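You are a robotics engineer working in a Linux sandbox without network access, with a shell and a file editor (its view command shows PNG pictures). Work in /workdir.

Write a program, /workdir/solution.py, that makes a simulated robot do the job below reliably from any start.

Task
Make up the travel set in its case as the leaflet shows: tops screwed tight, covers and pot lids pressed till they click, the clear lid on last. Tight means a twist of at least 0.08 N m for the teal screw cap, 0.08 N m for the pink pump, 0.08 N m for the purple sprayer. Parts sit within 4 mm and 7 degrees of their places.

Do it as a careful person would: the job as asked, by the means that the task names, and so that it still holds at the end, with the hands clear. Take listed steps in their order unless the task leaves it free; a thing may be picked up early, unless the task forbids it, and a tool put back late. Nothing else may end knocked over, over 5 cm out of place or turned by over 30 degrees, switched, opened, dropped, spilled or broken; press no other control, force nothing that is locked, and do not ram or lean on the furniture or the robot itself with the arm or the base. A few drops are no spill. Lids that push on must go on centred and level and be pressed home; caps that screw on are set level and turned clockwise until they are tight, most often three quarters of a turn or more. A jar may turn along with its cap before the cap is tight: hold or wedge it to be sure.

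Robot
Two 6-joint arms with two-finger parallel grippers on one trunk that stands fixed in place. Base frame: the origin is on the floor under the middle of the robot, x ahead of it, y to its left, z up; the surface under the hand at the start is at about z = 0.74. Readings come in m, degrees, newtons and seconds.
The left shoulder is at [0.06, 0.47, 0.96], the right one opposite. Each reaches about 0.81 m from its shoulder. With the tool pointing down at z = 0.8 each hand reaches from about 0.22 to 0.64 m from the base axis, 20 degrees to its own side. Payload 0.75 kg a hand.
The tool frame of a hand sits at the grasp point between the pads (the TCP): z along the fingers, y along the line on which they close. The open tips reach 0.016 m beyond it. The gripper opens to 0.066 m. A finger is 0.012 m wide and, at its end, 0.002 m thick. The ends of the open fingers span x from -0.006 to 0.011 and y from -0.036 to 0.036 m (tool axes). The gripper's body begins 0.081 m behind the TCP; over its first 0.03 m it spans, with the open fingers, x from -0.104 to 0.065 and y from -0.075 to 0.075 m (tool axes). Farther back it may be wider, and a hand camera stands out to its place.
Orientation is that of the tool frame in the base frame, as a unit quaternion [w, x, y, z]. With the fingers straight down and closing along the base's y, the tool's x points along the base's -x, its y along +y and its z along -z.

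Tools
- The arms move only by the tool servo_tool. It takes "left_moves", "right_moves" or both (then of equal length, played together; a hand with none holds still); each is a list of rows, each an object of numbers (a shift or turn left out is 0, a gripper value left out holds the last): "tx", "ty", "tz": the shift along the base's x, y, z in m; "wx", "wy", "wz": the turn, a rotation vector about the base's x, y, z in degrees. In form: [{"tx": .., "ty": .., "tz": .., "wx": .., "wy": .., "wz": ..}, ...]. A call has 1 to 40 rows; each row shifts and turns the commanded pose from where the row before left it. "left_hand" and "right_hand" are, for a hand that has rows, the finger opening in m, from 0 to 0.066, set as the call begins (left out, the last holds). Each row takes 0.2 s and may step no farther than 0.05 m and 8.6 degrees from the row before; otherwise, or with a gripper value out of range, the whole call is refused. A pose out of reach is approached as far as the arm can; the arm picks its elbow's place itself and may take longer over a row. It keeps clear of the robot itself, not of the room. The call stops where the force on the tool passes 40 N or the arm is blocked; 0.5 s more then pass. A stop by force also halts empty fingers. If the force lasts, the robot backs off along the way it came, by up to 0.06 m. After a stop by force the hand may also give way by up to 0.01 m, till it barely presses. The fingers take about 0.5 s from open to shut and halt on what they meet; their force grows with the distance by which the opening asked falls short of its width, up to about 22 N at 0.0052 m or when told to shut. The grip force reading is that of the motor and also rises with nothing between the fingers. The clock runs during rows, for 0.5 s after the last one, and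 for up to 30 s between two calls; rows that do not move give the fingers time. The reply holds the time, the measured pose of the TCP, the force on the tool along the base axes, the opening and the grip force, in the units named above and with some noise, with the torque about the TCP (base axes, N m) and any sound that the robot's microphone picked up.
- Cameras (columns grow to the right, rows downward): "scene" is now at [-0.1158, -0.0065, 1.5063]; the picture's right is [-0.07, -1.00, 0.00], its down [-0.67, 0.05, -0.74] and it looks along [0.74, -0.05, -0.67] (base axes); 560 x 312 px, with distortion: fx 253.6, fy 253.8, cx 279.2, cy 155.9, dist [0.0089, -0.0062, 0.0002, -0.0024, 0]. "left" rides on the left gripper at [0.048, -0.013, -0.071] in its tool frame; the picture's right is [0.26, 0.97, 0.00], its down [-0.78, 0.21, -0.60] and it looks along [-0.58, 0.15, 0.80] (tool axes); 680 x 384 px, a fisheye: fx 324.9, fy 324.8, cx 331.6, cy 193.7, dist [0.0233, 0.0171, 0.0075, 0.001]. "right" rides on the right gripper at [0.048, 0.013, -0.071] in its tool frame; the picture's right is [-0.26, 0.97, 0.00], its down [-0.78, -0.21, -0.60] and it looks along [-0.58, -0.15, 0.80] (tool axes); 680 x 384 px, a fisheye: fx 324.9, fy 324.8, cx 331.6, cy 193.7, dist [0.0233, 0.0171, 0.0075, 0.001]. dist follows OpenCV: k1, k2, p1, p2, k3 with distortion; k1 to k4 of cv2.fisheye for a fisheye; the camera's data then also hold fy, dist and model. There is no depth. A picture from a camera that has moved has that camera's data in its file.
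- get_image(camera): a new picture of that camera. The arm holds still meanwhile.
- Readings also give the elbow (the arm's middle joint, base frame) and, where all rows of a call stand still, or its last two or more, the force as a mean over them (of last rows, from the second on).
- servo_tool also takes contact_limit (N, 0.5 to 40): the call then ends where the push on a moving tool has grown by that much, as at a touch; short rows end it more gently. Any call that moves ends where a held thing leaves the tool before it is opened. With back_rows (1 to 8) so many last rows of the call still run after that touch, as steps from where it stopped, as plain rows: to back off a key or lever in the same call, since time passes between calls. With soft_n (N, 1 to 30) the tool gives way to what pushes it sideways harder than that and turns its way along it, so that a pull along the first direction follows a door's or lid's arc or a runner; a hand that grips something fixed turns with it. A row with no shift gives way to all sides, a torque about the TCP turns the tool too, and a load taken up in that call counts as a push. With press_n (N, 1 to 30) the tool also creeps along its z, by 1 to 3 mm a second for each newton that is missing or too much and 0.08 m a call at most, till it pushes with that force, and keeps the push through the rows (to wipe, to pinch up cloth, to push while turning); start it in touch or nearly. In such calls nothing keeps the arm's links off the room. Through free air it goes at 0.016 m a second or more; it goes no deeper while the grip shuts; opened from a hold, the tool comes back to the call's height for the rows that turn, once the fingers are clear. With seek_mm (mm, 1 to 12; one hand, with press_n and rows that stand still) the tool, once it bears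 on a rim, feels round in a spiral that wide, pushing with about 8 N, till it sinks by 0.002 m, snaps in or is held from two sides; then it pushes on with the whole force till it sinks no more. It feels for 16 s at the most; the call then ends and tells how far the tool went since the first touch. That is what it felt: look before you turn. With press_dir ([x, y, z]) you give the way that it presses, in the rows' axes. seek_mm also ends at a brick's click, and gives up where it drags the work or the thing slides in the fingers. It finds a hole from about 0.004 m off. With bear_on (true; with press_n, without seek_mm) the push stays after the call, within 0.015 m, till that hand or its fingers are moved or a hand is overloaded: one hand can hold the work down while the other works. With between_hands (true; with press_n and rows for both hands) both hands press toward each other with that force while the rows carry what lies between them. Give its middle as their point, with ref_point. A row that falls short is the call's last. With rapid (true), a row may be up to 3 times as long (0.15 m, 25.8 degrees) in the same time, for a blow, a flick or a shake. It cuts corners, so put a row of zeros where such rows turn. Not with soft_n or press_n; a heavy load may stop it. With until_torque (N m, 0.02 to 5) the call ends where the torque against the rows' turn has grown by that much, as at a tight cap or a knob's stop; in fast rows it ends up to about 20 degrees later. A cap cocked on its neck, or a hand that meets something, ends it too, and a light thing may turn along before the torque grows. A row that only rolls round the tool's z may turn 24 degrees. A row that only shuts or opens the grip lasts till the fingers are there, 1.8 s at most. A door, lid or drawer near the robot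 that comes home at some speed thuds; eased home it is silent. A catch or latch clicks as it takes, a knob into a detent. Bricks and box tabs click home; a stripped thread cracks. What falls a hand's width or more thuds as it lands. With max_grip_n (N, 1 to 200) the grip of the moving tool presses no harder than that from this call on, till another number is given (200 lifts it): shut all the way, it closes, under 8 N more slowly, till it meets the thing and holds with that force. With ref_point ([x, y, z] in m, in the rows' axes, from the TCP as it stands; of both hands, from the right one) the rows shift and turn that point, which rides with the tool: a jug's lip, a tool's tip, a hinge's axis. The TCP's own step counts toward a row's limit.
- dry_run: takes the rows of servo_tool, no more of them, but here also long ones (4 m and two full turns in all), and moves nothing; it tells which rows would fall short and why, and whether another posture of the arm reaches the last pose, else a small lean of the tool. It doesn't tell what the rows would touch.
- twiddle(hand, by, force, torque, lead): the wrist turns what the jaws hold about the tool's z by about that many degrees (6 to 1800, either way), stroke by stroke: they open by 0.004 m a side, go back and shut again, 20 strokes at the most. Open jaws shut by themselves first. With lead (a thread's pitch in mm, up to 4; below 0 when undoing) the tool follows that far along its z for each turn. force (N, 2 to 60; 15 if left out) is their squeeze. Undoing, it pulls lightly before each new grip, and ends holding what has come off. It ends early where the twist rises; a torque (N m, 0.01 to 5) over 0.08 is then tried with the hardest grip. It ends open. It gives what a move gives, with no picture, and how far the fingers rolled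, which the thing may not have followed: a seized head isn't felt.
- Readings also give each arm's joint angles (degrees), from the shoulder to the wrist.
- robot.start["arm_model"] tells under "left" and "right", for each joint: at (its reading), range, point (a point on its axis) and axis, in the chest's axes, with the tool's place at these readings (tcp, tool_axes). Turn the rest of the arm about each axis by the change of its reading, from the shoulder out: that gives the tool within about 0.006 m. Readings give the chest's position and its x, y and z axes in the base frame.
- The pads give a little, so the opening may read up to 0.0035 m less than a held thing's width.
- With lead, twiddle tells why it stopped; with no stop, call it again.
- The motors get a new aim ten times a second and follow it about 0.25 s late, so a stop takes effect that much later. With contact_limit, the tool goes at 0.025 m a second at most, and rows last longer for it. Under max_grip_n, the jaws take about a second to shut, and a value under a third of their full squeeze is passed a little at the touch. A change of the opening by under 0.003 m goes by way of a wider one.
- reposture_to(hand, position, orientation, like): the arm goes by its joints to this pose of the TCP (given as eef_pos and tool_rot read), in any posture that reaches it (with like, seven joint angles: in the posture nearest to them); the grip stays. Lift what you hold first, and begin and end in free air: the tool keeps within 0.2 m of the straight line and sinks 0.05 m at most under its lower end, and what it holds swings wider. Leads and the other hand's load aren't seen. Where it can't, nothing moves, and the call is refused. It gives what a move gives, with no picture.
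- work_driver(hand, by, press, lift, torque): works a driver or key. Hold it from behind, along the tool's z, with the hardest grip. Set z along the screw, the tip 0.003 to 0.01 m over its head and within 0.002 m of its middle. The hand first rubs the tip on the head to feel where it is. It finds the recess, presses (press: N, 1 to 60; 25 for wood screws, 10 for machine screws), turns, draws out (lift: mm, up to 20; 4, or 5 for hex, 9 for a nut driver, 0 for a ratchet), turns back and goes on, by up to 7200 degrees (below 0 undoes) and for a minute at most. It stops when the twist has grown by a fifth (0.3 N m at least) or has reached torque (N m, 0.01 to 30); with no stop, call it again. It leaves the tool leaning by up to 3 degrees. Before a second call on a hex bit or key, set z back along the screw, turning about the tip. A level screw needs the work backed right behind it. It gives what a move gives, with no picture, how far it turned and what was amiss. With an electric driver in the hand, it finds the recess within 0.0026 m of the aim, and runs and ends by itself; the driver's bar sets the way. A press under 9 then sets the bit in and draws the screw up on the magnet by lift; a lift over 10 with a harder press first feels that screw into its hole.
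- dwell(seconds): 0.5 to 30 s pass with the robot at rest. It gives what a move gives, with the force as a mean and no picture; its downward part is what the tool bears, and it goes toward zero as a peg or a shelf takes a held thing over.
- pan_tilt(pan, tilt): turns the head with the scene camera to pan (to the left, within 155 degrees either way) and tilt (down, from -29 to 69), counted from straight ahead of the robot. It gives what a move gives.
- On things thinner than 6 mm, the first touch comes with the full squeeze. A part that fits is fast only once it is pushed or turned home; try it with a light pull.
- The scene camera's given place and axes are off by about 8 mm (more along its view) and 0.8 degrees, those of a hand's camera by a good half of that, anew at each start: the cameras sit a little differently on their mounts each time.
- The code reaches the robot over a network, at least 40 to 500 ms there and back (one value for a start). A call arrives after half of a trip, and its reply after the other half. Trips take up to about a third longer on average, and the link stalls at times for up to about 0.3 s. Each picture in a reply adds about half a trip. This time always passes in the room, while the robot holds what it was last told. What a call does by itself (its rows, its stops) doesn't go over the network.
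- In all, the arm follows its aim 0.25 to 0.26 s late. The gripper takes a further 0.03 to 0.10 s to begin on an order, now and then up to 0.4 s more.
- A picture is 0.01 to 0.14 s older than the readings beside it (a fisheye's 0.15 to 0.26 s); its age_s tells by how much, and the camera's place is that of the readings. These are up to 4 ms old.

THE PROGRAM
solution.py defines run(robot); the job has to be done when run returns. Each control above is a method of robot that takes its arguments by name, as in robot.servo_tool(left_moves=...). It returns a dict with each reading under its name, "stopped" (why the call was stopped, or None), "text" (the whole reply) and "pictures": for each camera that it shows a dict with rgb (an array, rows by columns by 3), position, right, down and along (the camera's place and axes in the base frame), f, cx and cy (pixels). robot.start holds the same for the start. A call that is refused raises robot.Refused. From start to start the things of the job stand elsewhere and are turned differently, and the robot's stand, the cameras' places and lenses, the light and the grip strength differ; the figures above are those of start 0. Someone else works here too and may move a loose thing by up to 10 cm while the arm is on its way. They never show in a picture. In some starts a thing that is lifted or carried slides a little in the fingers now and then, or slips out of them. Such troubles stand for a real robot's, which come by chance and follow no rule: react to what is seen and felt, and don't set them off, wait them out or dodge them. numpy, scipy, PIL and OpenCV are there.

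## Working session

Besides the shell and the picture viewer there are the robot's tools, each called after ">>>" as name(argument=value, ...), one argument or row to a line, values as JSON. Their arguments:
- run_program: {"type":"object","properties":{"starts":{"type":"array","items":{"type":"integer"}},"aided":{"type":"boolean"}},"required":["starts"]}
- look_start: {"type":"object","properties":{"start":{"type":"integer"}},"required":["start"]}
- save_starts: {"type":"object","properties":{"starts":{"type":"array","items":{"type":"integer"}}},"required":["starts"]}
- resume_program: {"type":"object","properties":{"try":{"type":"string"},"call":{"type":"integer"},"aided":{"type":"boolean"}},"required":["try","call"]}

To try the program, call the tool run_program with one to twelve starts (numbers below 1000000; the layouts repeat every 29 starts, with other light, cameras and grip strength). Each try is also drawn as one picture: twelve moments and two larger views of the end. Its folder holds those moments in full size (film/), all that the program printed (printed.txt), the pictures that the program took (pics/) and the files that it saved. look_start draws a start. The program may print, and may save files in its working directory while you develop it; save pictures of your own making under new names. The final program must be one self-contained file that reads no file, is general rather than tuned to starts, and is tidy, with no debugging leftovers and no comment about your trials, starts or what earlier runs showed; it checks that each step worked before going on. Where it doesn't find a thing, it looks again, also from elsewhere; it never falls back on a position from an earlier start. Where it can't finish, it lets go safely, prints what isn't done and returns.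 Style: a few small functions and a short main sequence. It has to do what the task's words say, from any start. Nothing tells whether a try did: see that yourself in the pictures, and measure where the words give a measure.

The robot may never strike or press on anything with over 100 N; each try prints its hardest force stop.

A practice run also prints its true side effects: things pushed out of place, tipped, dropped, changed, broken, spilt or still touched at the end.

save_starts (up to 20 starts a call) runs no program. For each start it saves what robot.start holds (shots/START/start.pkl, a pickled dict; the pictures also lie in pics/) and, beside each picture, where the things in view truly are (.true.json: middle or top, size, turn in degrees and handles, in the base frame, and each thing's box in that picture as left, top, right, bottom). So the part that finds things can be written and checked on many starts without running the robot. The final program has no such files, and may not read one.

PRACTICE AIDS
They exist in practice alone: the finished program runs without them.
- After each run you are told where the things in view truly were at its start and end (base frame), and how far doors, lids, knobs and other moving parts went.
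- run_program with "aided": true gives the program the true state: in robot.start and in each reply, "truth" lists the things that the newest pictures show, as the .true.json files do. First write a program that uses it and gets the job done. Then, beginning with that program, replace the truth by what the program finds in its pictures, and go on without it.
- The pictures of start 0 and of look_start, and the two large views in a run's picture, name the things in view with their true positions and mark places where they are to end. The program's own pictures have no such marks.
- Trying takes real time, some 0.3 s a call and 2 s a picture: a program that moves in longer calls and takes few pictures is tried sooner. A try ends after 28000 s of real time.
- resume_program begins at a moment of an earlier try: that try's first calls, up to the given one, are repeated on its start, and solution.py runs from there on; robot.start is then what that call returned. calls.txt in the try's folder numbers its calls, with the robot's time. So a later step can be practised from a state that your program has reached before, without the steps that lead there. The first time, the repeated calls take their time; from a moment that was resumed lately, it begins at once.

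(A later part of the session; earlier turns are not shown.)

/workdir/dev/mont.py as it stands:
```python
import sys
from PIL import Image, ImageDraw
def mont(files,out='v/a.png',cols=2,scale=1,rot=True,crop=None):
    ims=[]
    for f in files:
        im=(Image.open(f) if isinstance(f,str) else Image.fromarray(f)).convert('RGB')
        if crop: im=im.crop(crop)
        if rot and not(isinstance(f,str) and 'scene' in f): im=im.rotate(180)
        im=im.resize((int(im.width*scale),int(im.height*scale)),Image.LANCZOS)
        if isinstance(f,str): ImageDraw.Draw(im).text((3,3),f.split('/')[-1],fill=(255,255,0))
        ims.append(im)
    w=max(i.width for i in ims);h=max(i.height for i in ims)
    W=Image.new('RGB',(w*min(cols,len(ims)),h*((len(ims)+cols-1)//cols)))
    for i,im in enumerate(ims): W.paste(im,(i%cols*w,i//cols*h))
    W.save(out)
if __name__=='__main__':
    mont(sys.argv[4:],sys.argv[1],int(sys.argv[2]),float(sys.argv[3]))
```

```bash
cd /workdir && cat src/30_arm.py src/40_view.py
```

```text
# ---------------------------------------------------------------- the arms

ELBOW, FOREARM, HAND_LENGTH = np.array([59.55, 0, 300]), 300.0, 199.75
UPPER_ARM, ELBOW_OFFSET = norm(ELBOW), tilt(ELBOW)
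OPEN = 66.0
JOINT_LOW = np.array([-100, -60, 30, -150, 12, -170])
JOINT_HIGH = np.array([100, 67.5, 150, 150, 122, 170])
STIFFNESS = np.radians([43, 300, 300, 150, 150, 10.4])  # N m per degree
DOWN = pitch(180)


def hand_pose(place, bearing, lean=0, roll=0):
    """Fingers down, their tips then swung out by lean toward the bearing."""
    return pose(place, (0, 0, bearing)) @ pitch(180 - lean) @ spin(roll)


class Arm:
    """One arm with its camera. Joint angles and poses are true ones unless named as read."""

    def __init__(self, robot, side):
        self.robot, self.side = robot, side
        self.sense = -1 if side == "left" else 1
        start = robot.start
        self.shoulder = np.round(1000 * np.add(start["chest position"], start["arm_model"][side]["point"][1]))
        self.base, self.offsets = pose(self.shoulder), np.zeros(6)
        self.note(start)
        self.mount = inv(self.read_tool(self.reading)) @ camera_pose(start["pictures"][side])
        self.trail = np.zeros(6)
        self.aim = self.unchain(pose(self.chain(self.reading)[:3, 3] + (0, 0, 10)) @ DOWN)

    def chain(self, q):
        """The tool's pose from the shoulder."""
        elbow = spin(self.sense * q[0]) @ pitch(q[1]) @ pose(ELBOW, (0, q[2], 0))
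        wrist = elbow @ pose((0, 0, FOREARM), (0, 0, self.sense * q[3])) @ pitch(q[4])
        return wrist @ pose((0, 0, HAND_LENGTH), (0, 0, self.sense * q[5]))

    def unchain(self, tool):
        """Joint angles for a pose from the shoulder; the arm is straight if it is too far."""
        wrist = tool[:3, 3] - HAND_LENGTH * tool[:3, 2]
        span = min(norm(wrist), UPPER_ARM + FOREARM - 0.01)
        lift = np.degrees(np.arccos((UPPER_ARM ** 2 + span ** 2 - FOREARM ** 2) / (2 * UPPER_ARM * span)))
        bend = np.degrees(np.arccos((span ** 2 - UPPER_ARM ** 2 - FOREARM ** 2) / (2 * UPPER_ARM * FOREARM)))
        upper, lower = tilt(wrist) - lift - ELBOW_OFFSET, bend + ELBOW_OFFSET
        rest = pitch(-upper - lower) @ spin(-heading(wrist)) @ tool
        return np.array([self.sense * heading(wrist), upper, lower, self.sense * heading(rest[:, 2]),
                         tilt(rest[:, 2]), self.sense * heading((-rest[2, 0], rest[2, 1]))])

    def tool_at(self, q):
        return self.base @ self.chain(q)

    def joints_for(self, tool):
        return self.unchain(inv(self.base) @ tool)

    def read_tool(self, reading):
        return pose(self.shoulder) @ self.chain(reading)

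    @property
    def joints(self):
        return self.reading + self.offsets

    @property
    def tool(self):
        return self.tool_at(self.joints)

    @staticmethod
    def sag(q):
        """How far the aim has to lead each joint to bear the arm's weight."""
        upper, lower = np.sin(np.radians([q[1] + ELBOW_OFFSET, q[1] + q[2]]))
        return np.array([0, -1.11 * upper - 0.75 * lower, -0.52 * lower, 0, 0, 0])

    def friction(self, q):
        """How far each joint trails its aim when it moves."""
        return np.array([0.25, 0.17 + 0.39 * abs(self.sag(q)[1]), 0.37, 0.08, 0.08, 0.38])

    def jacobian(self, q, point=(0, 0, 0)):
        """Shift and turn of a point of the tool (columns) for a degree of each joint (rows)."""
        here = self.tool_at(q) @ pose(point)
        return np.array([difference(self.tool_at(q + step) @ pose(point), here) for step in np.eye(6) / 100]) * 100

    def note(self, reply):
        rounded, place = np.delete(reply[self.side + "_joint angles"], 2), 1000 * np.array(reply[self.side + "_eef_pos"])
        self.reading = rounded + solve(lambda x: (self.read_tool(rounded + x)[:3, 3] - place) / 0.1, [0.03] * 6, rounds=1)[0]
        self.opening = 1000 * reply[self.side + "_grip_width"]
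        self.force = np.array(reply[self.side + "_ft_force"])
        self.torque = np.array(reply[self.side + "_torque"])
        self.reply = reply

    def rows_to(self, aim, pace):
        """Rows that take the aim there along a straight line of the joints."""
        count = 1
        while True:
            tools = [self.read_tool(q) for q in np.linspace(self.aim, aim, count + 1)]
            steps = np.array([difference(b, a) for a, b in zip(tools, tools[1:])])
            excess = max(norm(steps[:, :3], axis=1).max() / pace, norm(steps[:, 3:], axis=1).max() / 8.4)
            if excess <= 1:
                self.aim = aim
                return list(steps / [1000, 1000, 1000, 1, 1, 1])
            count = max(count + 1, int(count * excess))

    def drive(self, aims=(), pace=48, opening=None, rest=0, **options):
        """Runs through the aims at so many mm a row, then stands still for so many rows."""
        lead = difference(self.chain(self.aim), self.chain(self.reading))
        steps = [step for aim in aims for step in self.rows_to(aim, pace)] + [np.zeros(6)] * rest
        rows = [dict(zip(("tx", "ty", "tz", "wx", "wy", "wz"), map(float, step))) for step in steps]
        if opening is not None:
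            options[self.side + "_hand"] = min(opening, OPEN) / 1000
        for first in range(0, len(rows), 40):
            self.note(self.robot.servo_tool(**{self.side + "_moves": rows[first:first + 40]}, **options))
            if self.reply["stopped"]:
                self.aim = self.unchain(nudged(self.chain(self.reading), lead))
                break

    def move(self, *path, push=0, **options):
        """Goes through the joint angles, leading each by what weight, friction and a push downward take."""
        aims, last = [], self.joints
        for q in path:
            self.trail = np.clip(self.trail + 8 * (q - last), -1, 1)
            give = -push * np.degrees(self.jacobian(q)[:, 2]) / 1000 / STIFFNESS if push else 0
            aims.append(q - self.offsets + self.sag(q) + self.friction(q) * self.trail + give)
            last = q
        self.drive(aims, **options)

    def look(self):
        picture = self.robot.get_image(camera=self.side)["pictures"][self.side]
        view = View(picture, self.tool @ self.mount)
        for piece in finger_pieces(self.opening):
            view.hidden |= view.cover(carry(self.tool, piece), 2)
        return view


# ---------------------------------------------------------------- pictures

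def camera_pose(picture):
    u, _, v = np.linalg.svd(np.c_[picture["right"], picture["down"], picture["along"]])
    matrix = pose(1000 * np.array(picture["position"]))
    matrix[:3, :3] = u @ v
    return matrix


def sample(image, pixels):
    return cv2.remap(image, pixels.astype(np.float32), None, cv2.INTER_LINEAR, borderMode=cv2.BORDER_REPLICATE)


def grown(mask, pixels):
    disc = cv2.getStructuringElement(cv2.MORPH_ELLIPSE, (2 * pixels + 1,) * 2)
    return cv2.dilate(mask.astype(np.uint8), disc) > 0


# Each colour's hue between the hues at which it has faded out, and its least saturation.
HUES = {"yellow": (36, 47, 100, 0.2), "green": (55, 104, 165, 0.13), "teal": (120, 180, 214, 0.13),
        "purple": (225, 256, 320, 0.1), "pink": (268, 336, 392, 0.085), "navy": (190, 222, 254, 0.25)}


class View:
    """A picture with its camera's pose and the pixels that are of no use."""

    def __init__(self, picture, camera, balance=1):
        self.rgb = (picture["rgb"] * balance).astype(np.float32)
        self.tints = {}
        self.camera = camera
        self.fisheye = picture["model"] == "fisheye"
        self.focal = np.array([picture["f"], picture["fy"]])
        self.centre = np.array([picture["cx"], picture["cy"]]) - 0.5
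        self.distortion = np.array(picture["dist"], float)
        rows, columns = np.indices(self.rgb.shape[:2])
        self.hidden = np.hypot(columns - self.centre[0], rows - self.centre[1]) > 1.11 * self.focal[0]
        self.hidden[:2] = self.hidden[-2:] = self.hidden[:, :2] = self.hidden[:, -2:] = True

    def project(self, points):
        local = carry(inv(self.camera), points)
        radius, k = norm(local[..., :2], axis=-1) + 1e-9, self.distortion
        if self.fisheye:
            a = np.arctan2(radius, local[..., 2])
            bent = a * (1 + a * a * (k[0] + a * a * (k[1] + a * a * (k[2] + a * a * k[3]))))
        else:
            a = np.minimum(radius / np.maximum(local[..., 2], 1), 2)
            bent = a * (1 + a * a * (k[0] + a * a * k[1]))
        return local[..., :2] * (bent / radius)[..., None] * self.focal + self.centre

    def rays(self, pixels):
        lens = cv2.fisheye if self.fisheye else cv2
        flat = ((np.reshape(pixels, (-1, 1, 2)) - self.centre) / self.focal).astype(float)
        flat = lens.undistortPoints(flat, np.eye(3), self.distortion)[:, 0]
        return unit(np.c_[flat, np.ones(len(flat))]) @ self.camera[:3, :3].T

    def on_level(self, pixels, height):
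        rays, eye = self.rays(pixels), self.camera[:3, 3]
        return eye + rays * (height - eye[2]) / np.minimum(rays[:, 2:], -1e-3)

    def cover(self, points, margin=0):
        """The pixels that a convex thing takes up."""
        mask = np.zeros(self.hidden.shape, np.uint8)
        corners = np.clip(self.project(points), -2000, 2000) * 16
        cv2.fillConvexPoly(mask, cv2.convexHull(corners.astype(np.int32)), 1, shift=4)
        return grown(mask, margin)

    def shows(self, pixels, hidden=None):
        hidden = self.hidden if hidden is None else hidden
        index = np.clip(np.round(pixels), 0, np.array(hidden.shape[::-1]) - 1).astype(int)
        return ~hidden[index[..., 1], index[..., 0]]

    @cached_property
    def whiteness(self):
        return self.rgb.min(axis=2)

    def tint(self, colour):
        """How much of the colour each pixel has."""
        if colour not in self.tints:
            low, hue, high = np.radians(HUES[colour][:3])
            shares = [np.sin(np.radians([0, 120, 240]) - end) / np.sin(hue - end) for end in (low, high)]
            self.tints[colour] = np.minimum(*(self.rgb @ np.float32(share) for share in shares)).clip(0)
        return self.tints[colour]

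    def patches(self, colour):
        smooth = [cv2.GaussianBlur(image, (0, 0), 0.8) for image in (self.tint(colour), self.rgb.max(axis=2))]
        return smooth[0] > HUES[colour][3] * (smooth[1] + 25)

    def contours(self, place, solids, step):
        """For each solid, those of its bounding edges that none of the others crosses."""
        eye = carry(inv(place), self.camera[:3, 3])
        for solid in solids:
            edges = solid.contour(eye, step)
            for other in solids:
                edges = edges if other is solid else edges[~other.in_line(eye, edges[:, 0])]
            if len(edges):
                yield solid, edges

    def match_part(self, place, solids, colour, reach, hidden=None):
        return [self.match(place, edges, self.whiteness if solid.white else self.tint(colour), reach, 2, hidden)
                for solid, edges in self.contours(place, solids, 1.2)]

    def edge_pixels(self, place, edges):
        """Where edges (rows of point, tangent, outward) show, with their outward normals."""
        pixels, ahead, outside = (self.project(carry(place, edges[:, 0] + 0.1 * step))
                                  for step in (0, edges[:, 1], edges[:, 2]))
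        normals = unit((ahead - pixels)[:, ::-1] * [1, -1])
        return pixels, normals * np.sign(np.sum((outside - pixels) * normals, axis=1))[:, None]

    def match(self, place, edges, image, reach, least, hidden=None):
        """Pairs each edge point with the nearest steep outward fall of the image."""
        pixels, normals = self.edge_pixels(place, edges)
        steps = np.arange(-reach - 2, reach + 2.1, 0.5)
        lines = pixels[:, None] + normals[:, None] * steps[:, None]
        along = normals[:, None, ::-1] * [1, -1]
        profile = sum(sample(image, lines + k * along) for k in (-1, 0, 1)) / 3
        fall = -2 * ndimage.gaussian_filter1d(profile, 1.5, axis=1, order=1)
        fall = fall if fall.ndim == 2 else norm(fall, axis=2)
        before, here, after, steps = fall[:, 3:-5], fall[:, 4:-4], fall[:, 5:-3], steps[4:-4]
        merit = here * (here >= before) * (here > after) * (here > least) * np.exp(-0.5 * (steps / reach) ** 2)
        merit *= self.shows(lines[:, 4:-4], hidden)
        best = np.arange(len(pixels)), merit.argmax(axis=1)
        bow = np.minimum(before[best] - 2 * here[best] + after[best], -1e-6)
        found = pixels + normals * (steps[best[1]] + 0.25 * (before[best] - after[best]) / bow)[:, None]
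        shown = self.shows(pixels, hidden)
        good = shown & (merit[best] > 0)
        return Matches(self, edges[good, 0], found[good], normals[good], int(shown.sum()))


@dataclass
class Matches:
    view: View
    points: np.ndarray
    pixels: np.ndarray
    normals: np.ndarray
    sought: int

    def errors(self, place):
        return np.sum((self.view.project(carry(place, self.points)) - self.pixels) * self.normals, axis=1)


@dataclass
class Fit:
    place: np.ndarray
    share: float  # of the edge points sought, those that agree
    count: int
    information: np.ndarray


def fit_edges(find_matches, guess, spread, reaches):
    """Moves a pose till its edges lie on those in the pictures, searching ever more narrowly."""
    change = np.zeros(7)  # the last entry: how far all edges bleed outward, in pixels
    for reach in reaches:
        groups = find_matches(nudged(guess, change), reach)

        def residual(x):
            place = nudged(guess, x)
            return np.concatenate([group.errors(place) for group in groups] + [[]]) + x[6]

        change, errors, information = solve(residual, np.r_[spread, 0.15], change, max(0.4, reach / 4), 3)
    count = int(np.sum(np.abs(errors) < 0.9))
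    share = count / max(1, sum(group.sought for group in groups))
    return Fit(nudged(guess, change), share, count, information[:6, :6])


def rough_fit(view, guess, edges, image, reach):
    """Slides, turns and scales the edges' picture to where it fits best; gives that pose."""
    slope = np.stack(np.gradient(cv2.GaussianBlur(image, (0, 0), 2.5))[::-1], axis=-1)
    slope *= (~view.hidden / (norm(slope, axis=2) + 4))[..., None]
    pixels, normals = view.edge_pixels(guess, edges)
    middle, limit = pixels.mean(axis=0), np.array(image.shape[::-1]) - 1
    shifts = np.mgrid[-reach:reach + 1:3, -reach:reach + 1:3].reshape(2, -1).T
    trials = []
    for angle, size in itertools.product((-6, -3, 0, 3, 6), (0.92, 0.96, 1, 1.04, 1.08)):
        shape = (pixels - middle) @ spin(angle)[:2, :2] * size + middle
        index = np.clip(np.round(shape).astype(int) + shifts[:, None], 0, limit)
        scores = -np.einsum("spk,pk->s", slope[index[..., 1], index[..., 0]], normals)
        trials.append((scores.max(), shape + shifts[scores.argmax()]))
    best = max(trials, key=lambda trial: trial[0])[1]
    change = solve(lambda x: (view.project(carry(nudged(guess, x), edges[:, 0])) - best).ravel() / 10,
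                   (30, 30, 30, 3, 3, 3))[0]
    return nudged(guess, change)
```

```bash
cd /workdir && cat src/50_calibrate.py dev/xc.py dev/e10.py dev/lib.py dev/lg dev/see.py
```

```text
# ---------------------------------------------------------------- the case and the calibration

def spot_case(view):
    """The case's rough pose and how well it matches, from a plan view of the picture."""
    cell = 4
    grid = np.mgrid[150:900:cell, -600:700:cell, DECK:DECK + 1].squeeze().transpose(1, 2, 0)
    plan = sample(view.whiteness, view.project(grid))
    trials = []
    for angle in range(0, 360, 5):
        template = np.zeros((57, 57), np.float32)
        for shape, shade in [((59, 86), 1.0)] + [(cutout, 0.3) for cutout in CASE_CUTOUTS]:
            corners = carry(spin(angle), outline(*shape)[:, 0])[:, 1::-1] / cell + 28
            cv2.fillConvexPoly(template, np.round(corners * 16).astype(np.int32), shade, shift=4)
        _, score, _, (column, row) = cv2.minMaxLoc(cv2.matchTemplate(plan, template, cv2.TM_CCOEFF_NORMED))
        trials.append((score, pose(grid[row + 28, column + 28], (0, 0, angle))))
    return max(trials, key=lambda trial: trial[0])


def fit_case(view, guess, spread, reaches, hidden=None):
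    return fit_edges(lambda place, reach: [view.match(place, CASE_EDGES, view.whiteness, reach, 4, hidden)],
                     guess, spread, reaches)


def whitening(fit, noise):
    return np.linalg.cholesky(inv(inv(fit.information) + np.diag(np.square(noise)))).T


class Calibration:
    """Finds an arm's joint offsets, the pose of its base and that of its camera on the hand."""

    SPREAD = (1, 0.5, 0.6, 2, 2, 2) + (15, 15, 1.5, 0.3, 0.3, 1) + (4, 4, 4, 0.5, 0.5, 0.5)

    def __init__(self, arm, case):
        self.arm, self.case, self.given_mount = arm, case, arm.mount
        self.values, self.sightings, self.views, self.fingers = np.zeros(18), [], [], None

    def unpack(self, x):
        return x[:6], nudged(pose(self.arm.shoulder), x[6:12]), nudged(self.given_mount, x[12:])

    def residual(self, x):
        offsets, base, mount = self.unpack(x)
        errors = [weights @ difference(base @ self.arm.chain(reading + offsets) @ mount @ seen, self.case)
                  for reading, seen, weights in self.sightings]
        if self.fingers:
            seen, weights = self.fingers
            errors.append(weights @ twist(mount @ seen))
        return np.concatenate(errors)

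    def update(self):
        self.values, self.errors, _ = solve(self.residual, self.SPREAD, self.values)
        self.arm.offsets, self.arm.base, self.arm.mount = self.unpack(self.values)

    def sight_case(self):
        view = self.arm.look()
        self.views.append(view)
        view.hidden = grown(view.hidden, 8)
        guess = rough_fit(view, self.case, CASE_EDGES[::3], view.whiteness, 66 if len(self.sightings) < 3 else 24)
        fit = fit_case(view, guess, (20, 20, 20, 5, 5, 5), (6, 4, 3, 2, 1.5))
        if fit.share > 0.6 and fit.count > 200:
            weights = whitening(fit, (0.2, 0.2, 0.25, 0.07, 0.07, 0.07))
            self.sightings.append((self.arm.reading, inv(view.camera) @ fit.place, weights))
            self.update()

    def sight_fingers(self):
        """In the mean of the pictures the room blurs away and the fingers stay."""
        darkness = -np.mean([view.rgb.mean(axis=2) for view in self.views], axis=0)
        view, edges = View(self.arm.robot.start["pictures"][self.arm.side], self.arm.mount), finger_edges(OPEN)
        fit = fit_edges(lambda place, reach: [view.match(place, edges, darkness, reach, 3)],
                        np.eye(4), (1.5, 1.5, 1.5, 0.5, 0.5, 3), (14, 8, 4, 2))
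        if fit.share > 0.6:
            self.fingers = inv(view.camera) @ fit.place, whitening(fit, (0.15, 0.15, 0.2, 0.05, 0.05, 0.05))
            self.update()


def viewpoint(arm, target, distance, swing, lean, roll):
    """Joint angles that show the target just beyond the fingertips, or None if there are none."""
    bearing = heading(target - arm.shoulder) + swing
    for more in range(0, 50, 4):
        tool = hand_pose((0, 0, 0), bearing, lean + more, roll)
        tool[:3, 3] = target - tool[:3, :3] @ (arm.mount[:3, 3] + distance * unit(np.array([-0.3, -0.12 * arm.sense, 1])))
        q = arm.joints_for(tool)
        if np.all((q > JOINT_LOW) & (q < JOINT_HIGH)):
            return q
    return None


def calibrate(arm, case):
    calibration = Calibration(arm, case)
    for distance, swing, lean, roll in ((270, 0, 0, 0), (290, -55, 28, 0), (340, 0, 35, 15), (290, 55, 28, 0),
                                        (255, 40, 15, 110), (270, -10, 35, 120), (290, 0, 10, 10),
                                        (270, -10, 30, -90), (255, -30, 5, -120)):
        q = viewpoint(arm, case[:3, 3], distance, arm.sense * swing, lean, arm.sense * roll)
        if q is not None:
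            arm.move(q, opening=OPEN, rest=2)
            calibration.sight_case()
    if len(calibration.sightings) < 5:
        raise Trouble(f"the {arm.side} camera does not make out the case")
    calibration.sight_fingers()
    return calibration


import pickle,time,os
np.set_printoptions(precision=2,suppress=True,linewidth=170)
def TR(reply,name): 
    t=[t for t in reply['truth'] if t['name']==name]; return t[0] if t else None
def park(arm): arm.move(arm.joints_for(hand_pose((300,-470*arm.sense,1040),0)))
def savecal(s,arms,case): pickle.dump(({a.side:(a.offsets,a.base,a.mount,a.aim,a.trail) for a in arms},case),open(f'cal{s}.pkl','wb'))
def loadcal(robot,s):
    d,case=pickle.load(open(f'/workdir/dev/cal{s}.pkl','rb'));st=robot.start
    s0=pickle.load(open(f'/workdir/shots/{s}/start.pkl','rb'))
    for k in('arm_model','pictures'):st[k]=s0[k]
    arms=[Arm(robot,h) for h in('left','right')]
    for a in arms:a.offsets,a.base,a.mount,a.aim,a.trail=d[a.side]
    return arms,case
def keep(arm,name,**k):
    r=arm.robot.get_image(camera=arm.side);pickle.dump(dict(pic=r['pictures'][arm.side],cam=arm.tool@arm.mount,tool=arm.tool,w=arm.opening,truth=r.get('truth'),**k),open(name+'.pkl','wb'));return r
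def quiet():
    print('\n'*12)

LOG=open('log.txt','a',buffering=1)
def log(*a): print(*a,file=LOG)
def st(a,tag=''):
    r=a.reply;log(f"[{tag}] t={r['time_s']} tcp",a.tool[:3,3],'lag',a.aim-a.reading-a.sag(a.reading),'F',a.force,'M',a.torque,f"w={a.opening:.1f} g={r[a.side+'_finger_force']}",r['stopped'] or '',extra(r))
def extra(r):
    return ' | '.join(l for l in r['text'].split('\n') if l and not l.startswith(('time_s','left_','right_','chest','head','truth')))
def line(a,goal,step=10,start=None,**k):
    s=a.tool if start is None else start;d=difference(goal,s);n=max(1,int(np.ceil(max(norm(d[:3])/step,norm(d[3:])/6))))
    a.move(*[a.joints_for(nudged(s,d*i/n)) for i in range(1,n+1)],**k)
def settle(a,goal,n=8,tol=.25):
    for i in range(n):
        d=difference(goal,a.tool);e=a.joints_for(goal)-a.joints;log('  settle',d,e,a.trail)
        if norm(d[:2])<tol and abs(d[2])<1 and norm(d[3:])<.4: return
        need=np.abs(e)>np.array([.015,.05,.04,.1,.05,.2]);tr=np.where(need,np.sign(e),a.trail)
        step=need*e+.85*FRICTION*(tr-a.trail);a.trail=tr
        a.drive([a.aim+step])
def tru(a,name,cam='scene'):
    r=a.robot.get_image(camera=cam);t=TR(r,name);log('   truth',name,t and (t['centre'],t['yaw'],t['tilt'],t['foot_top_z']));return t

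ARMS=[];STATES={}
_drive=Arm.drive
def _d(self,*a,**k):
    _drive(self,*a,**k)
    STATES[self.reply['time_s']]={x.side:(x.aim.copy(),x.trail.copy()) for x in ARMS};pickle.dump(STATES,open('states.pkl','wb'))
Arm.drive=_d
def resume(robot,s,parent=None):
    arms,case=loadcal(robot,s);ARMS[:]=arms
    if parent:
        S=pickle.load(open(f'/workdir/runs/{parent}/states.pkl','rb'));t=max(k for k in S if k<=robot.start['time_s']+.05)
        for a in arms:a.aim,a.trail=S[t][a.side]
    return arms,case
def shift(a,d,**k):
    a.drive([a.unchain(inv(pose(a.shoulder))@nudged(a.read_tool(a.aim),np.r_[d,0,0,0][:6]))],**k)
def settle(a,goal,n=6,tol=.4):
    E=[]
    for i in range(n+1):
        d=difference(goal,a.tool);E.append(d[:3].round(1))
        if norm(d[:2])<tol and abs(d[2])<1.5 or i==n: break
        shift(a,d[:3]*.9)
    log('  settle',*E,d[3:])
def extra(r):
    return ' | '.join(l for l in r['text'].split('\n') if l and not l.startswith(('time_s','left_','right_','chest','head','truth')) and 'allow a turn' not in l)
def settle(a,goal,n=6,tol=.45,point=(0,0,0)):
    E=[];P=pose(point)
    for i in range(n+1):
        d=difference(goal@P,a.tool@P);E.append(d[:3].round(1))
        if norm(d[:2])<tol or i==n: break
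        J=a.jacobian(a.joints,point)[3:][:,[0,1,5]];q=a.aim+np.r_[0,0,0,np.linalg.solve(J.T,np.r_[d[:2]*.8,0])]
        a.drive([q+[0,0,0,0,0,1.5*(-1)**i],q])
    log('  settle',*E,d[3:])
def grip(h,bearing,lean): return rise(h)@spin(bearing)@pitch(180-lean)@pose((-3.5,0,-9))
def drawfit(v,P,solids,name):
    im=cv2.resize(v.rgb.clip(0,255).astype(np.uint8),None,fx=2,fy=2,interpolation=cv2.INTER_CUBIC)
    for s,e in v.contours(P,solids,1.2):
        for q in v.project(carry(P,e[:,0])): cv2.circle(im,tuple(np.round((q*2+.5)*16).astype(int)),10,(255,255,0),-1,cv2.LINE_AA,4)
    cv2.imwrite(name+'.jpg',im[::-1,::-1,::-1][:,300:1060])
def fitp(v,P,kind,col,spread,reaches=(8,5,3,2)):
    return fit_edges(lambda p,r:v.match_part(p,kind.solids,col,r),P,spread,reaches)
def inhand(a,G,kind,col,name):
    a.drive(rest=1);r=keep(a,name);v=View(r['pictures'][a.side],a.mount)
    f=fitp(v,inv(G),kind,col,(2,.4,2,1,4,1),(10,6,3,2));log('  inhand',name,difference(f.place,inv(G)),f.share);drawfit(v,f.place,kind.solids,name);return inv(f.place)
def seen(a,P,kind,col,name):
    a.drive(rest=1);keep(a,name);v=a.look();f=fitp(v,P,kind,col,(3,3,.4,2,2,3));log('  seen',name,difference(f.place,P),f.share);drawfit(v,f.place,kind.solids,name);return f.place
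def seecase(a,case):
    v=a.look();f=fit_case(v,case,(3,3,.3,.1,.1,2),(8,5,3,2));log('  case',difference(f.place,case),f.share,f.count);return f.place
def relax(a):
    a.drive([a.reading+a.sag(a.joints)*1+0*a.aim]) if 0 else a.drive([a.aim-a.trail*a.friction(a.joints)]);a.trail=a.trail*0
def settle(a,goal,n=4,tol=.5,point=(0,0,0)):
    E=[];P=pose(point)
    for i in range(n+1):
        d=difference(goal@P,a.tool@P);E.append(d[:3].round(1))
        if norm(d[:2])<tol or i==n: break
        J=a.jacobian(a.joints,point)[3:][:,[0,1,5]];q=a.aim+np.r_[0,0,0,np.linalg.solve(J.T,np.r_[d[:2]*.8,0])]
        q[:3]-=(a.trail*a.friction(a.joints))[:3];a.trail[:3]=0
        a.drive([q+[0,0,0,0,0,1.5*(-1)**i],q])
    log('  settle',*E,d[3:])
def wiggle(a,goal,push,amp,point,n=12):
    q=a.joints_for(goal);J=a.jacobian(q,point)[3:][:,[0,1,5]]
    base=q-a.offsets+a.sag(q)+a.friction(q)*[0,1,0,0,0,0]-push*np.degrees(a.jacobian(q)[:,2])/1000/STIFFNESS;a.trail=np.array([0,1.,0,0,0,0])
    a.drive([base+np.r_[0,0,0,np.linalg.solve(J.T,amp*s*spin(k*360/n*1.25)[:3,0])] for k in range(n//2) for s in(1,1,-1,-1)]+[base])
def pick(a,P,kind,col,h,b,l,w,name):
    G=grip(h,b,l);T=P@G;log(name,'q',a.joints_for(T))
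    up=a.tool.copy();up[2,3]=max(up[2,3],950);U=T.copy();U[2,3]=950
    a.move(a.joints_for(up),a.joints_for(U),opening=66);line(a,T@rise(-45));P=seen(a,P,kind,col,name+'_pre')
    line(a,rise(25)@P@G,opening=w);line(a,P@G);settle(a,P@G,2,.8);a.drive(rest=1,opening=0);st(a,'shut');G=inv(P)@a.tool
    line(a,U);return inhand(a,G,kind,col,name+'_lift')
def put(a,case,rel,G,kind,col,entry,name,N):
    U=case@rel@G;log(name,'q',a.joints_for(U));U[2,3]=950
    a.move(a.joints_for(U));line(a,rise(entry+10)@case@rel@G@rise(-25));G=inhand(a,G,kind,col,name+'_hover');case=seecase(a,case)
    T=case@rel@G;pt=inv(G)[:3,3]
    line(a,rise(entry+12)@T);line(a,rise(entry+3)@T);settle(a,rise(entry+3)@T,point=pt);tru(a,N,a.side)
    return case,T,pt
def sink(a,T,pt,N):
    for i in range(5):
        z=a.tool[2,3]-T[2,3]
        if z<1.2:break
        line(a,rise(max(z-7,-2))@T,pace=4);st(a,'down %s'%difference(a.tool@pose(pt),T@pose(pt))[:3])
        if a.tool[2,3]-T[2,3]>max(z-4,1.2):
            tru(a,N,a.side);wiggle(a,rise(a.tool[2,3]-T[2,3])@T,2,2.5,pt);st(a,'wig %s'%difference(a.tool@pose(pt),T@pose(pt))[:3])
    tru(a,N,a.side)
def leave(a,w,name):
    a.move(a.joints);a.drive(rest=1,opening=w);line(a,rise(20)@a.tool@rise(-30),rest=1);a.drive(rest=2,opening=66);keep(a,name+'_after')
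def run(robot):
    (L,R),case=resume(robot,13,'013_start13');line(R,rise(100)@R.tool);park(R);a=L
    G=pick(a,pose((410,211,748)),POT,'green',35.5,-40,10,48,'pot');G=spin(0)@G
    case,T,pt=put(a,case,pose((-29,-32,-20)),G,POT,'green',20,'pot','green travel pot');sink(a,T,pt,'green travel pot');leave(a,48,'pot');tru(a,'green travel pot')
    G=pick(a,pose((321,153,748),(0,0,-61)),BOTTLE,'purple',50,0,25,50,'bot');G=spin(-90)@G
    case,T,pt=put(a,case,pose((27,-56,-26)),G,BOTTLE,'purple',26,'bot','purple travel bottle') if 0 else (case,None,None)
    P=pose((400,-40,748),(0,0,90));a.move(a.joints_for(rise(100)@P@G));line(a,rise(-1)@P@G);leave(a,50,'stage');line(a,rise(100)@a.tool);park(a);a=R
    G=pick(a,pose((400,-40,748)),BOTTLE,'purple',50,0,30,50,'bot2')
    case,T,pt=put(a,case,pose((27,-56,-26)),G,BOTTLE,'purple',26,'bot2','purple travel bottle');sink(a,T,pt,'purple travel bottle');leave(a,48,'bot2');tru(a,'purple travel bottle')
    G=pick(a,pose((358,-120,748)),LID,'green',11,45,12,54,'lid');z=tru(a,'green travel pot')['foot_top_z'][1]*1000-780
    case,T,pt=put(a,case,pose((-29,-32,z-9)),G,LID,'green',9,'lid','green pot lid')
    line(a,rise(6)@T);st(a,'6');line(a,rise(2)@T);st(a,'2');tru(a,'green pot lid',a.side)
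    for f in(2,5,8,12,16,20,25):
        a.move(a.joints_for(rise(a.tool[2,3]-T[2,3])@T),push=f);st(a,f);tru(a,'green pot lid',a.side)
        if 'click' in a.reply['text']:break
    leave(a,54,'lid');tru(a,'green pot lid')
import glob,pickle,sys,json
sys.path.insert(0,'/workdir/dev')
for f in sorted(glob.glob('/workdir/src/*.py')): exec(compile(open(f).read(),f,'exec'))
from mont import mont
np.set_printoptions(precision=2,suppress=True,linewidth=170)
class Fake:
    def __init__(s,n): s.start=pickle.load(open(f'/workdir/shots/{n}/start.pkl','rb'))
def truth(s):
    T={}
    for f in sorted(glob.glob(f'/workdir/shots/{s%29}/pics/*.true.json')):
        for t in json.load(open(f))['things']: T[t['name']]=t
    return T
#!/bin/bash
d=$(ls -d /workdir/runs/* | tail -1); cut -c1-${1:-330} $d/log.txt | sed -E 's/ +/ /g; s/\[ /[/g; s/ \]/]/g'
# see.py dir cols scale names...   (crop around the fingertips)
import sys,pickle;sys.path.insert(0,'/workdir/dev')
from mont import mont
import numpy as np,cv2
d=sys.argv[1];ims=[]
for n in sys.argv[4:]:
    im=pickle.load(open(f'{d}/{n}.pkl','rb'))['pic']['rgb'][::-1,::-1][:,100:580].copy();cv2.putText(im,n,(4,16),0,.6,(255,255,0),1);ims.append(im)
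mont(ims,'/workdir/v/a.png',int(sys.argv[2]),float(sys.argv[3]),False)
```

>>> resume_program(
  try="runs/013_start13",
  call=223,
  aided=true,
)

```text
start 13: the program ran to its end; ended at 451 s after 139 calls; force stops 0; side effects: none; picture: runs/015_start13/film.png
truly, at the start (base frame, m): teal travel bottle middle [0.438, 0.265, 0.79], turned 176.0 degrees; pink travel bottle middle [0.318, 0.446, 0.757], turned -11.0 degrees; purple travel bottle middle [0.321, 0.153, 0.79], turned -61.0 degrees; yellow travel pot middle [0.29, 0.278, 0.766], turned -70.0 degrees; green travel pot middle [0.41, 0.211, 0.768], turned 93.0 degrees; clear case lid middle [0.517, 0.396, 0.816], turned 5.0 degrees; teal screw cap middle [0.315, -0.05, 0.757], turned -60.0 degrees; pink pump middle [0.367, 0.048, 0.76], turned 127.0 degrees; purple sprayer middle [0.519, -0.312, 0.76], turned 149.0 degrees; pink pump cover middle [0.314, -0.31, 0.762], turned -133.0 degrees; purple sprayer cover middle [0.488, -0.388, 0.753], turned -171.0 degrees; yellow pot lid middle [0.441, -0.375, 0.753], turned 105.0 degrees; green pot lid middle [0.358, -0.12, 0.756], turned 54.0 degrees; brown felt board middle [0.455, 0.018, 0.771], turned -90.0 degrees; travel case middle [0.495, 0.018, 0.764], turned -90.0 degrees
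truly, at the end (base frame, m): teal travel bottle middle [0.397, 0.225, 0.821], turned 163.0 degrees; pink travel bottle middle [0.318, 0.446, 0.757], turned -11.0 degrees; purple travel bottle middle [0.36, 0.098, 0.776], turned -58.0 degrees; yellow travel pot middle [0.288, 0.279, 0.765], turned -67.0 degrees; green travel pot middle [0.435, 0.173, 0.768], turned 94.0 degrees; clear case lid middle [0.517, 0.396, 0.816], turned 5.0 degrees; teal screw cap middle [0.39, 0.234, 0.855], turned -13.0 degrees; pink pump middle [0.376, 0.037, 0.765], turned 146.0 degrees; purple sprayer middle [0.519, -0.312, 0.76], turned 149.0 degrees; pink pump cover middle [0.314, -0.31, 0.762], turned -133.0 degrees; purple sprayer cover middle [0.488, -0.388, 0.753], turned -171.0 degrees; yellow pot lid middle [0.441, -0.375, 0.753], turned 104.0 degrees; green pot lid middle [0.461, -0.019, 0.756], turned 54.0 degrees; brown felt board middle [0.455, 0.018, 0.771], turned -90.0 degrees; travel case middle [0.36, 0.173, 0.792], turned -110.0 degrees; travel set leaflet middle [0.743, -0.006, 0.873], turned -94.0 degrees
```

```bash
cd /workdir; dev/lg
```

```text
pot q [37.06 26.96 107.9 0.77 35.37 -3.9]
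 seen pot_pre [0.69 -0.6 -0.28 -1.11 -1.68 -0.19] 0.9305555555555556
 settle [0.9 -2.8 2.1] [-0.6 -0. 1.9] [0.69 0.01 -0.51]
[shut] t=299.5 tcp [411.58 209.75 790.98] lag [0.27 -0.17 -0.29 -0.37 0.34 0.38] F [0.4 0.5 -0.6] M [-0.03 -0.06 -0.02] w=36.5 g=32.5 
 inhand pot_lift [1.89 -0. 0.28 -0. -0.59 0.03] 0.019867549668874173
pot q [51.03 69.98 21.56 -1.49 78.81 11.4]
 inhand pot_hover [0. 0. 0. 0. 0. 0.] 0.0
 case [-0.14 -0.6 0.22 0.04 0.03 -0.15] 0.8368421052631579 318
 settle [4.3 -5.5 7.] [0.1 -1.2 5.5] [0.6 -0.1 6.3] [-0.2 -1.1 3.4] [-0.7 0.4 4.2] [0.86 0.44 0.29]
 truth green travel pot ([0.407, 0.213, 0.768], 94.0, 0, [0.748, 0.788])
[down [-3.85 4.9 2.94]] t=317.6 tcp [466.4 -12.69 806.85] lag [0.38 4.23 -8.75 -0.34 4.47 -0.27] F [1.7 -1.6 0.9] M [0. 0.03 -0.02] w=0.0 g=25.3 
[down [-4.21 5.64 -9.11]] t=319.1 tcp [466.2 -12.32 794.75] lag [0.39 2.69 -5.25 -0.35 2.04 -0.46] F [-3.7 4.1 1.] M [0.02 0.01 0.06] w=0.0 g=25.4 
 truth green travel pot ([0.407, 0.213, 0.768], 94.0, 0, [0.748, 0.788])
 truth green travel pot ([0.407, 0.213, 0.768], 94.0, 0, [0.748, 0.788])
bot q [48.81 17.56 125.61 22.65 13.6 -33.53]
 seen bot_pre [0. 0. 0. 0. 0. 0.] 0.0
 settle [-5.4 4.6 -13.] [-4.9 4.7 -13.] [-3. 3.5 -12.5] [0.24 0.9 0.48]
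[shut] t=345.6 tcp [316.36 160. 806.18] lag [0.17 0.33 -0.08 -0.61 0.99 0.75] F [-0.4 0.7 12.1] M [0.08 0.03 0.02] w=0.0 g=25.5 
 inhand bot_lift [-0.22 -0.02 0.1 -0.03 0.2 -0.] 0.012658227848101266
bot2 q [61.06 40.85 82.88 -36.98 47.11 84.66]
 seen bot2_pre [0. 0. 0. 0. 0. 0.] 0.0
 settle [-1.7 -0.8 -0.6] [-0.6 -0.6 0.5] [-0.5 -0.2 0.4] [0.27 -0.59 -0.32]
[shut] t=380.4 tcp [398.99 -39.83 807.26] lag [0.2 -0.16 0.48 -0.28 0.02 1.06] F [0.8 -0.1 -0.8] M [0. -0.01 0.01] w=0.0 g=25.2 
 inhand bot2_lift [0. 0. 0. 0. 0. 0.] 0.0
bot2 q [50.02 54.48 54.4 -27.81 54.67 62.9]
 inhand bot2_hover [0. 0. 0. 0. 0. 0.] 0.0
 case [0. 0. 0. 0. 0. 0.] 0.0 0
 settle [-2.2 -2.7 -2.1] [0.2 0. -0.8] [0.17 -0.5 0.05]
 truth purple travel bottle ([0.36, 0.098, 0.776], -58.0, 74, [0.747, 0.805])
[down [1.84 2.52 25.16]] t=395.4 tcp [522.6 -36.22 838.6] lag [0.29 0.41 1.51 -0.63 -0.4 1.4] F [0.5 -0.1 1.2] M [-0.04 0.03 -0.04] w=0.0 g=26.0 
[down [1.94 2.36 19.64]] t=396.5 tcp [522.63 -36.39 833.07] lag [0.35 0.5 1.33 -0.5 -0.22 1.21] F [1.4 0.8 1.2] M [-0.03 0.07 0.] w=0.0 g=26.4 
[down [1.61 1.97 14.24]] t=397.5 tcp [522.27 -36.77 827.67] lag [0.33 0.64 1.06 -0.41 -0.12 1.08] F [0.5 1. 1.] M [0. 0.04 -0.02] w=0.0 g=26.0 
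[down [1.25 2.11 7.74]] t=398.5 tcp [522.03 -36.6 821.18] lag [0.32 0.5 1.17 -0.51 -0.17 1.13] F [-0.9 -0.9 2.] M [-0.04 0.02 0.] w=0.0 g=25.7 
[down [1.76 2.35 1.96]] t=399.6 tcp [522.43 -36.38 815.39] lag [0.32 0.52 1.25 -0.45 -0.17 1.16] F [-0.1 -0.7 0.9] M [-0.06 0.04 0.02] w=0.0 g=25.8 
 truth purple travel bottle ([0.36, 0.098, 0.776], -58.0, 74, [0.747, 0.805])
 truth purple travel bottle ([0.36, 0.098, 0.776], -58.0, 74, [0.747, 0.805])
lid q [50.11 32.35 103.84 -2.38 31.83 7.11]
 seen lid_pre [0.22 -0.12 -0.94 0.34 0.99 -0.18] 0.937984496124031
 settle [-1.3 -2.4 -0.7] [-0.6 0.4 -0.] [0.56 -0.27 0.08]
[shut] t=418.3 tcp [359.6 -119.65 767.37] lag [0.03 -0.25 0.58 -0.18 -0.56 1.09] F [-1.3 -0.8 0.2] M [0.01 -0.02 0.05] w=38.5 g=33.0 
 inhand lid_lift [0.53 -0.53 0.62 0.01 0.1 -0.04] 0.9069767441860465
 truth green travel pot ([0.435, 0.173, 0.768], 94.0, 0, [0.748, 0.788])
lid q [48.59 56.02 49.62 -1.05 63.01 3.8]
 inhand lid_hover [-0.04 -0.12 0.27 0.25 -0.05 0.02] 0.875968992248062
 case [0.47 0.63 0.01 0. -0. -0.58] 0.008955223880597015 3
 settle [-3.4 -2.6 -5.6] [-1.1 0.1 -5.] [-1.4 -1.7 -7.] [-0.3 -0.5 -6.5] [1.5 1.3 -6.2] [0.68 -0.88 -0.57]
 truth green pot lid ([0.464, -0.015, 0.807], 55.0, 1, [0.799, 0.816])
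[6] t=437.1 tcp [469.03 -10.39 806.91] lag [0.23 -0.01 2.16 -0.16 -0.99 1.18] F [0.3 -0.3 1.2] M [-0.02 0.04 0.01] w=38.5 g=32.9 
[2] t=438.1 tcp [469.17 -9.79 806.25] lag [0.22 -1.35 2.05 0.04 -0.98 0.88] F [2.8 1.9 -0.7] M [-0.02 0.04 0.03] w=38.5 g=32.4 
 truth green pot lid ([0.468, -0.011, 0.795], 55.0, 1, [0.786, 0.803])
[2] t=439.3 tcp [468.65 -10.37 805.33] lag [0.13 -1.42 1.88 0.21 -0.53 0.78] F [4. 3.7 -1.8] M [0. -0.01 0.04] w=38.5 g=33.0 
 truth green pot lid ([0.467, -0.012, 0.794], 55.0, 1, [0.786, 0.802])
[5] t=440.4 tcp [467.37 -10.63 805.3] lag [0.01 -0.97 2.11 -0. -0.91 0.78] F [0.1 0.7 0.] M [-0.01 -0.01 -0.01] w=38.5 g=33.0 
 truth green pot lid ([0.466, -0.012, 0.794], 54.0, 0, [0.786, 0.802])
[8] t=441.4 tcp [466.38 -12.02 803.92] lag [-0.07 -0.63 2.09 -0.05 -1.07 0.78] F [-0.5 -0.6 -0.2] M [0.05 0.02 -0.03] w=38.5 g=33.2 
 truth green pot lid ([0.465, -0.013, 0.793], 54.0, 1, [0.784, 0.801])
[12] t=442.4 tcp [465.77 -12.32 800.01] lag [-0.16 -0.05 1.61 -0.11 -0.27 0.78] F [0.8 1.8 0.2] M [0.01 0.03 -0.03] w=38.5 g=33.4 
 truth green pot lid ([0.464, -0.014, 0.789], 54.0, 1, [0.78, 0.797])
[16] t=443.4 tcp [464.75 -14.94 793.33] lag [-0.28 0.15 1.93 0.14 -0.86 0.59] F [0. -0.2 1.] M [-0.01 0. 0.] w=38.5 g=33.6 
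 truth green pot lid ([0.463, -0.016, 0.782], 54.0, 1, [0.773, 0.791])
[20] t=444.4 tcp [462.99 -16.84 781.27] lag [-0.26 0.3 1.8 -0.03 -0.71 0.6] F [-0.7 -0.2 0.6] M [-0.02 -0.03 0.04] w=38.5 g=33.0 
 truth green pot lid ([0.461, -0.018, 0.769], 54.0, 2, [0.761, 0.778])
[25] t=445.5 tcp [461.31 -18.84 767.33] lag [-0.2 0.77 2.03 -0.11 -1.11 0.62] F [-1.2 -2.9 7.3] M [0.06 0.04 -0.02] w=38.6 g=33.4 
 truth green pot lid ([0.459, -0.02, 0.756], 54.0, 1, [0.748, 0.765])
 truth green pot lid ([0.461, -0.019, 0.756], 54.0, 0, [0.748, 0.764])
```

View /workdir/runs/015_start13/film.png

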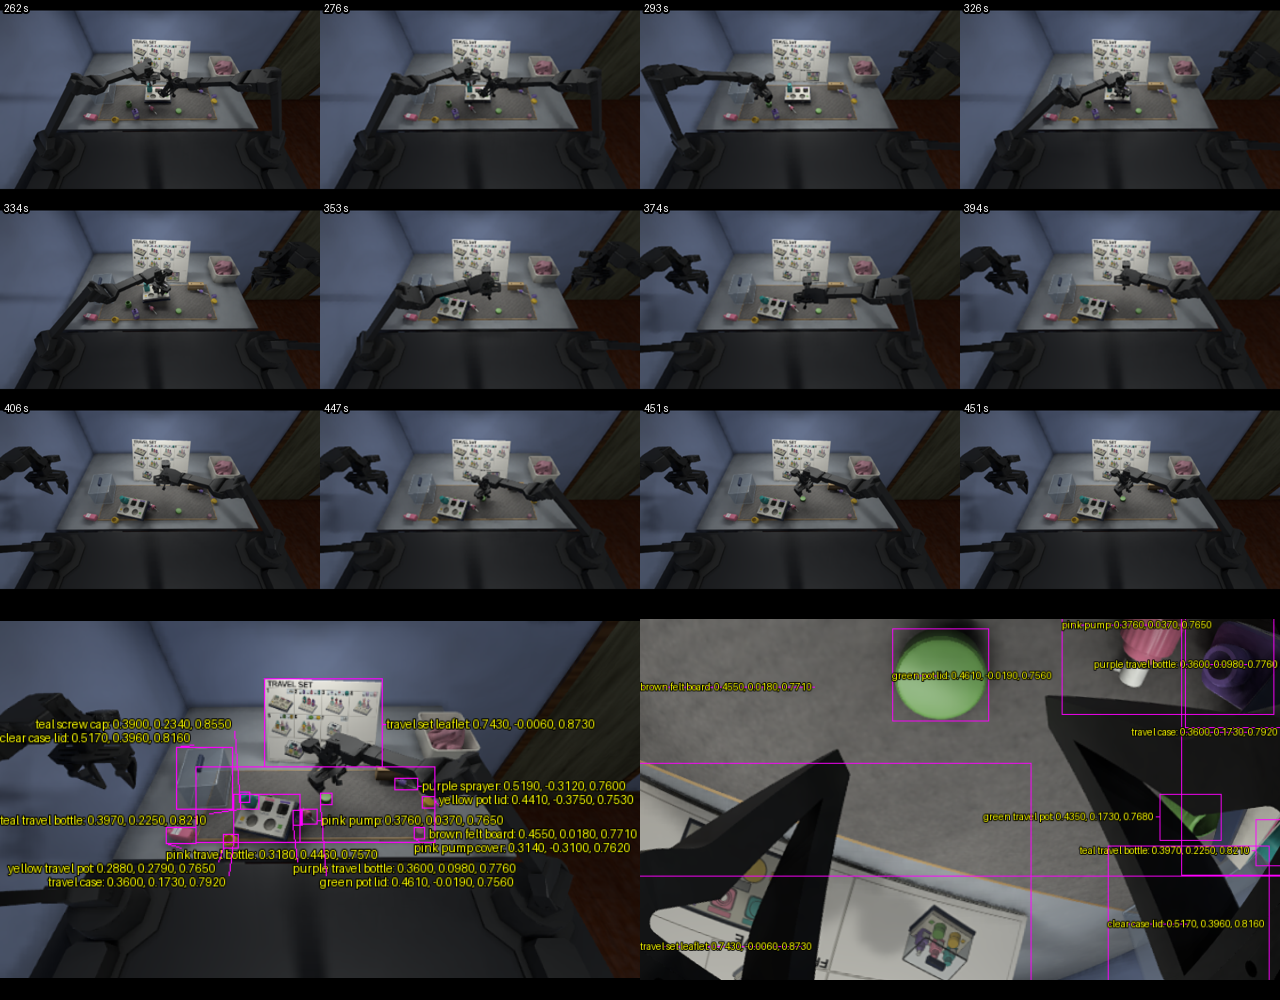

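```bash
cd /workdir && sed -n 220,275p runs/015_start13/calls.txt | cut -c1-260; python dev/see.py runs/015_start13 3 0.8 pot_pre pot_lift pot_hover pot_after bot_pre lid_lift
```

```text
220 281.4 s servo_tool
221 281.6 s get_image
222 281.7 s get_image
223 281.9 s get_image
224 284.6 s servo_tool
225 287.9 s servo_tool
226 290.2 s servo_tool
227 293.2 s servo_tool
228 294.1 s servo_tool
229 294.2 s get_image
230 294.4 s get_image
231 295.5 s servo_tool
232 296.8 s servo_tool
233 297.8 s servo_tool
234 299.5 s servo_tool
235 302.0 s servo_tool
236 302.8 s servo_tool
237 302.9 s get_image
238 305.3 s servo_tool
239 307.7 s servo_tool
240 308.6 s servo_tool
241 308.7 s get_image
242 308.9 s get_image
243 310.1 s servo_tool
244 311.1 s servo_tool
245 312.1 s servo_tool
246 313.1 s servo_tool
247 314.3 s servo_tool
248 315.6 s servo_tool
249 315.7 s get_image
250 317.6 s servo_tool
251 319.1 s servo_tool
252 319.2 s get_image
253 320.1 s servo_tool
254 325.7 s servo_tool
255 327.5 s servo_tool
256 333.4 s servo_tool
257 333.5 s get_image
258 333.7 s get_image
259 336.4 s servo_tool
260 338.8 s servo_tool
261 339.6 s servo_tool
262 339.8 s get_image
263 339.9 s get_image
264 341.3 s servo_tool
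265 342.5 s servo_tool
266 343.5 s servo_tool
267 344.6 s servo_tool
268 345.6 s servo_tool
269 349.2 s servo_tool
270 350.0 s servo_tool
271 350.1 s get_image
272 352.9 s servo_tool
273 355.5 s servo_tool
274 356.4 s servo_tool
275 357.6 s servo_tool
```

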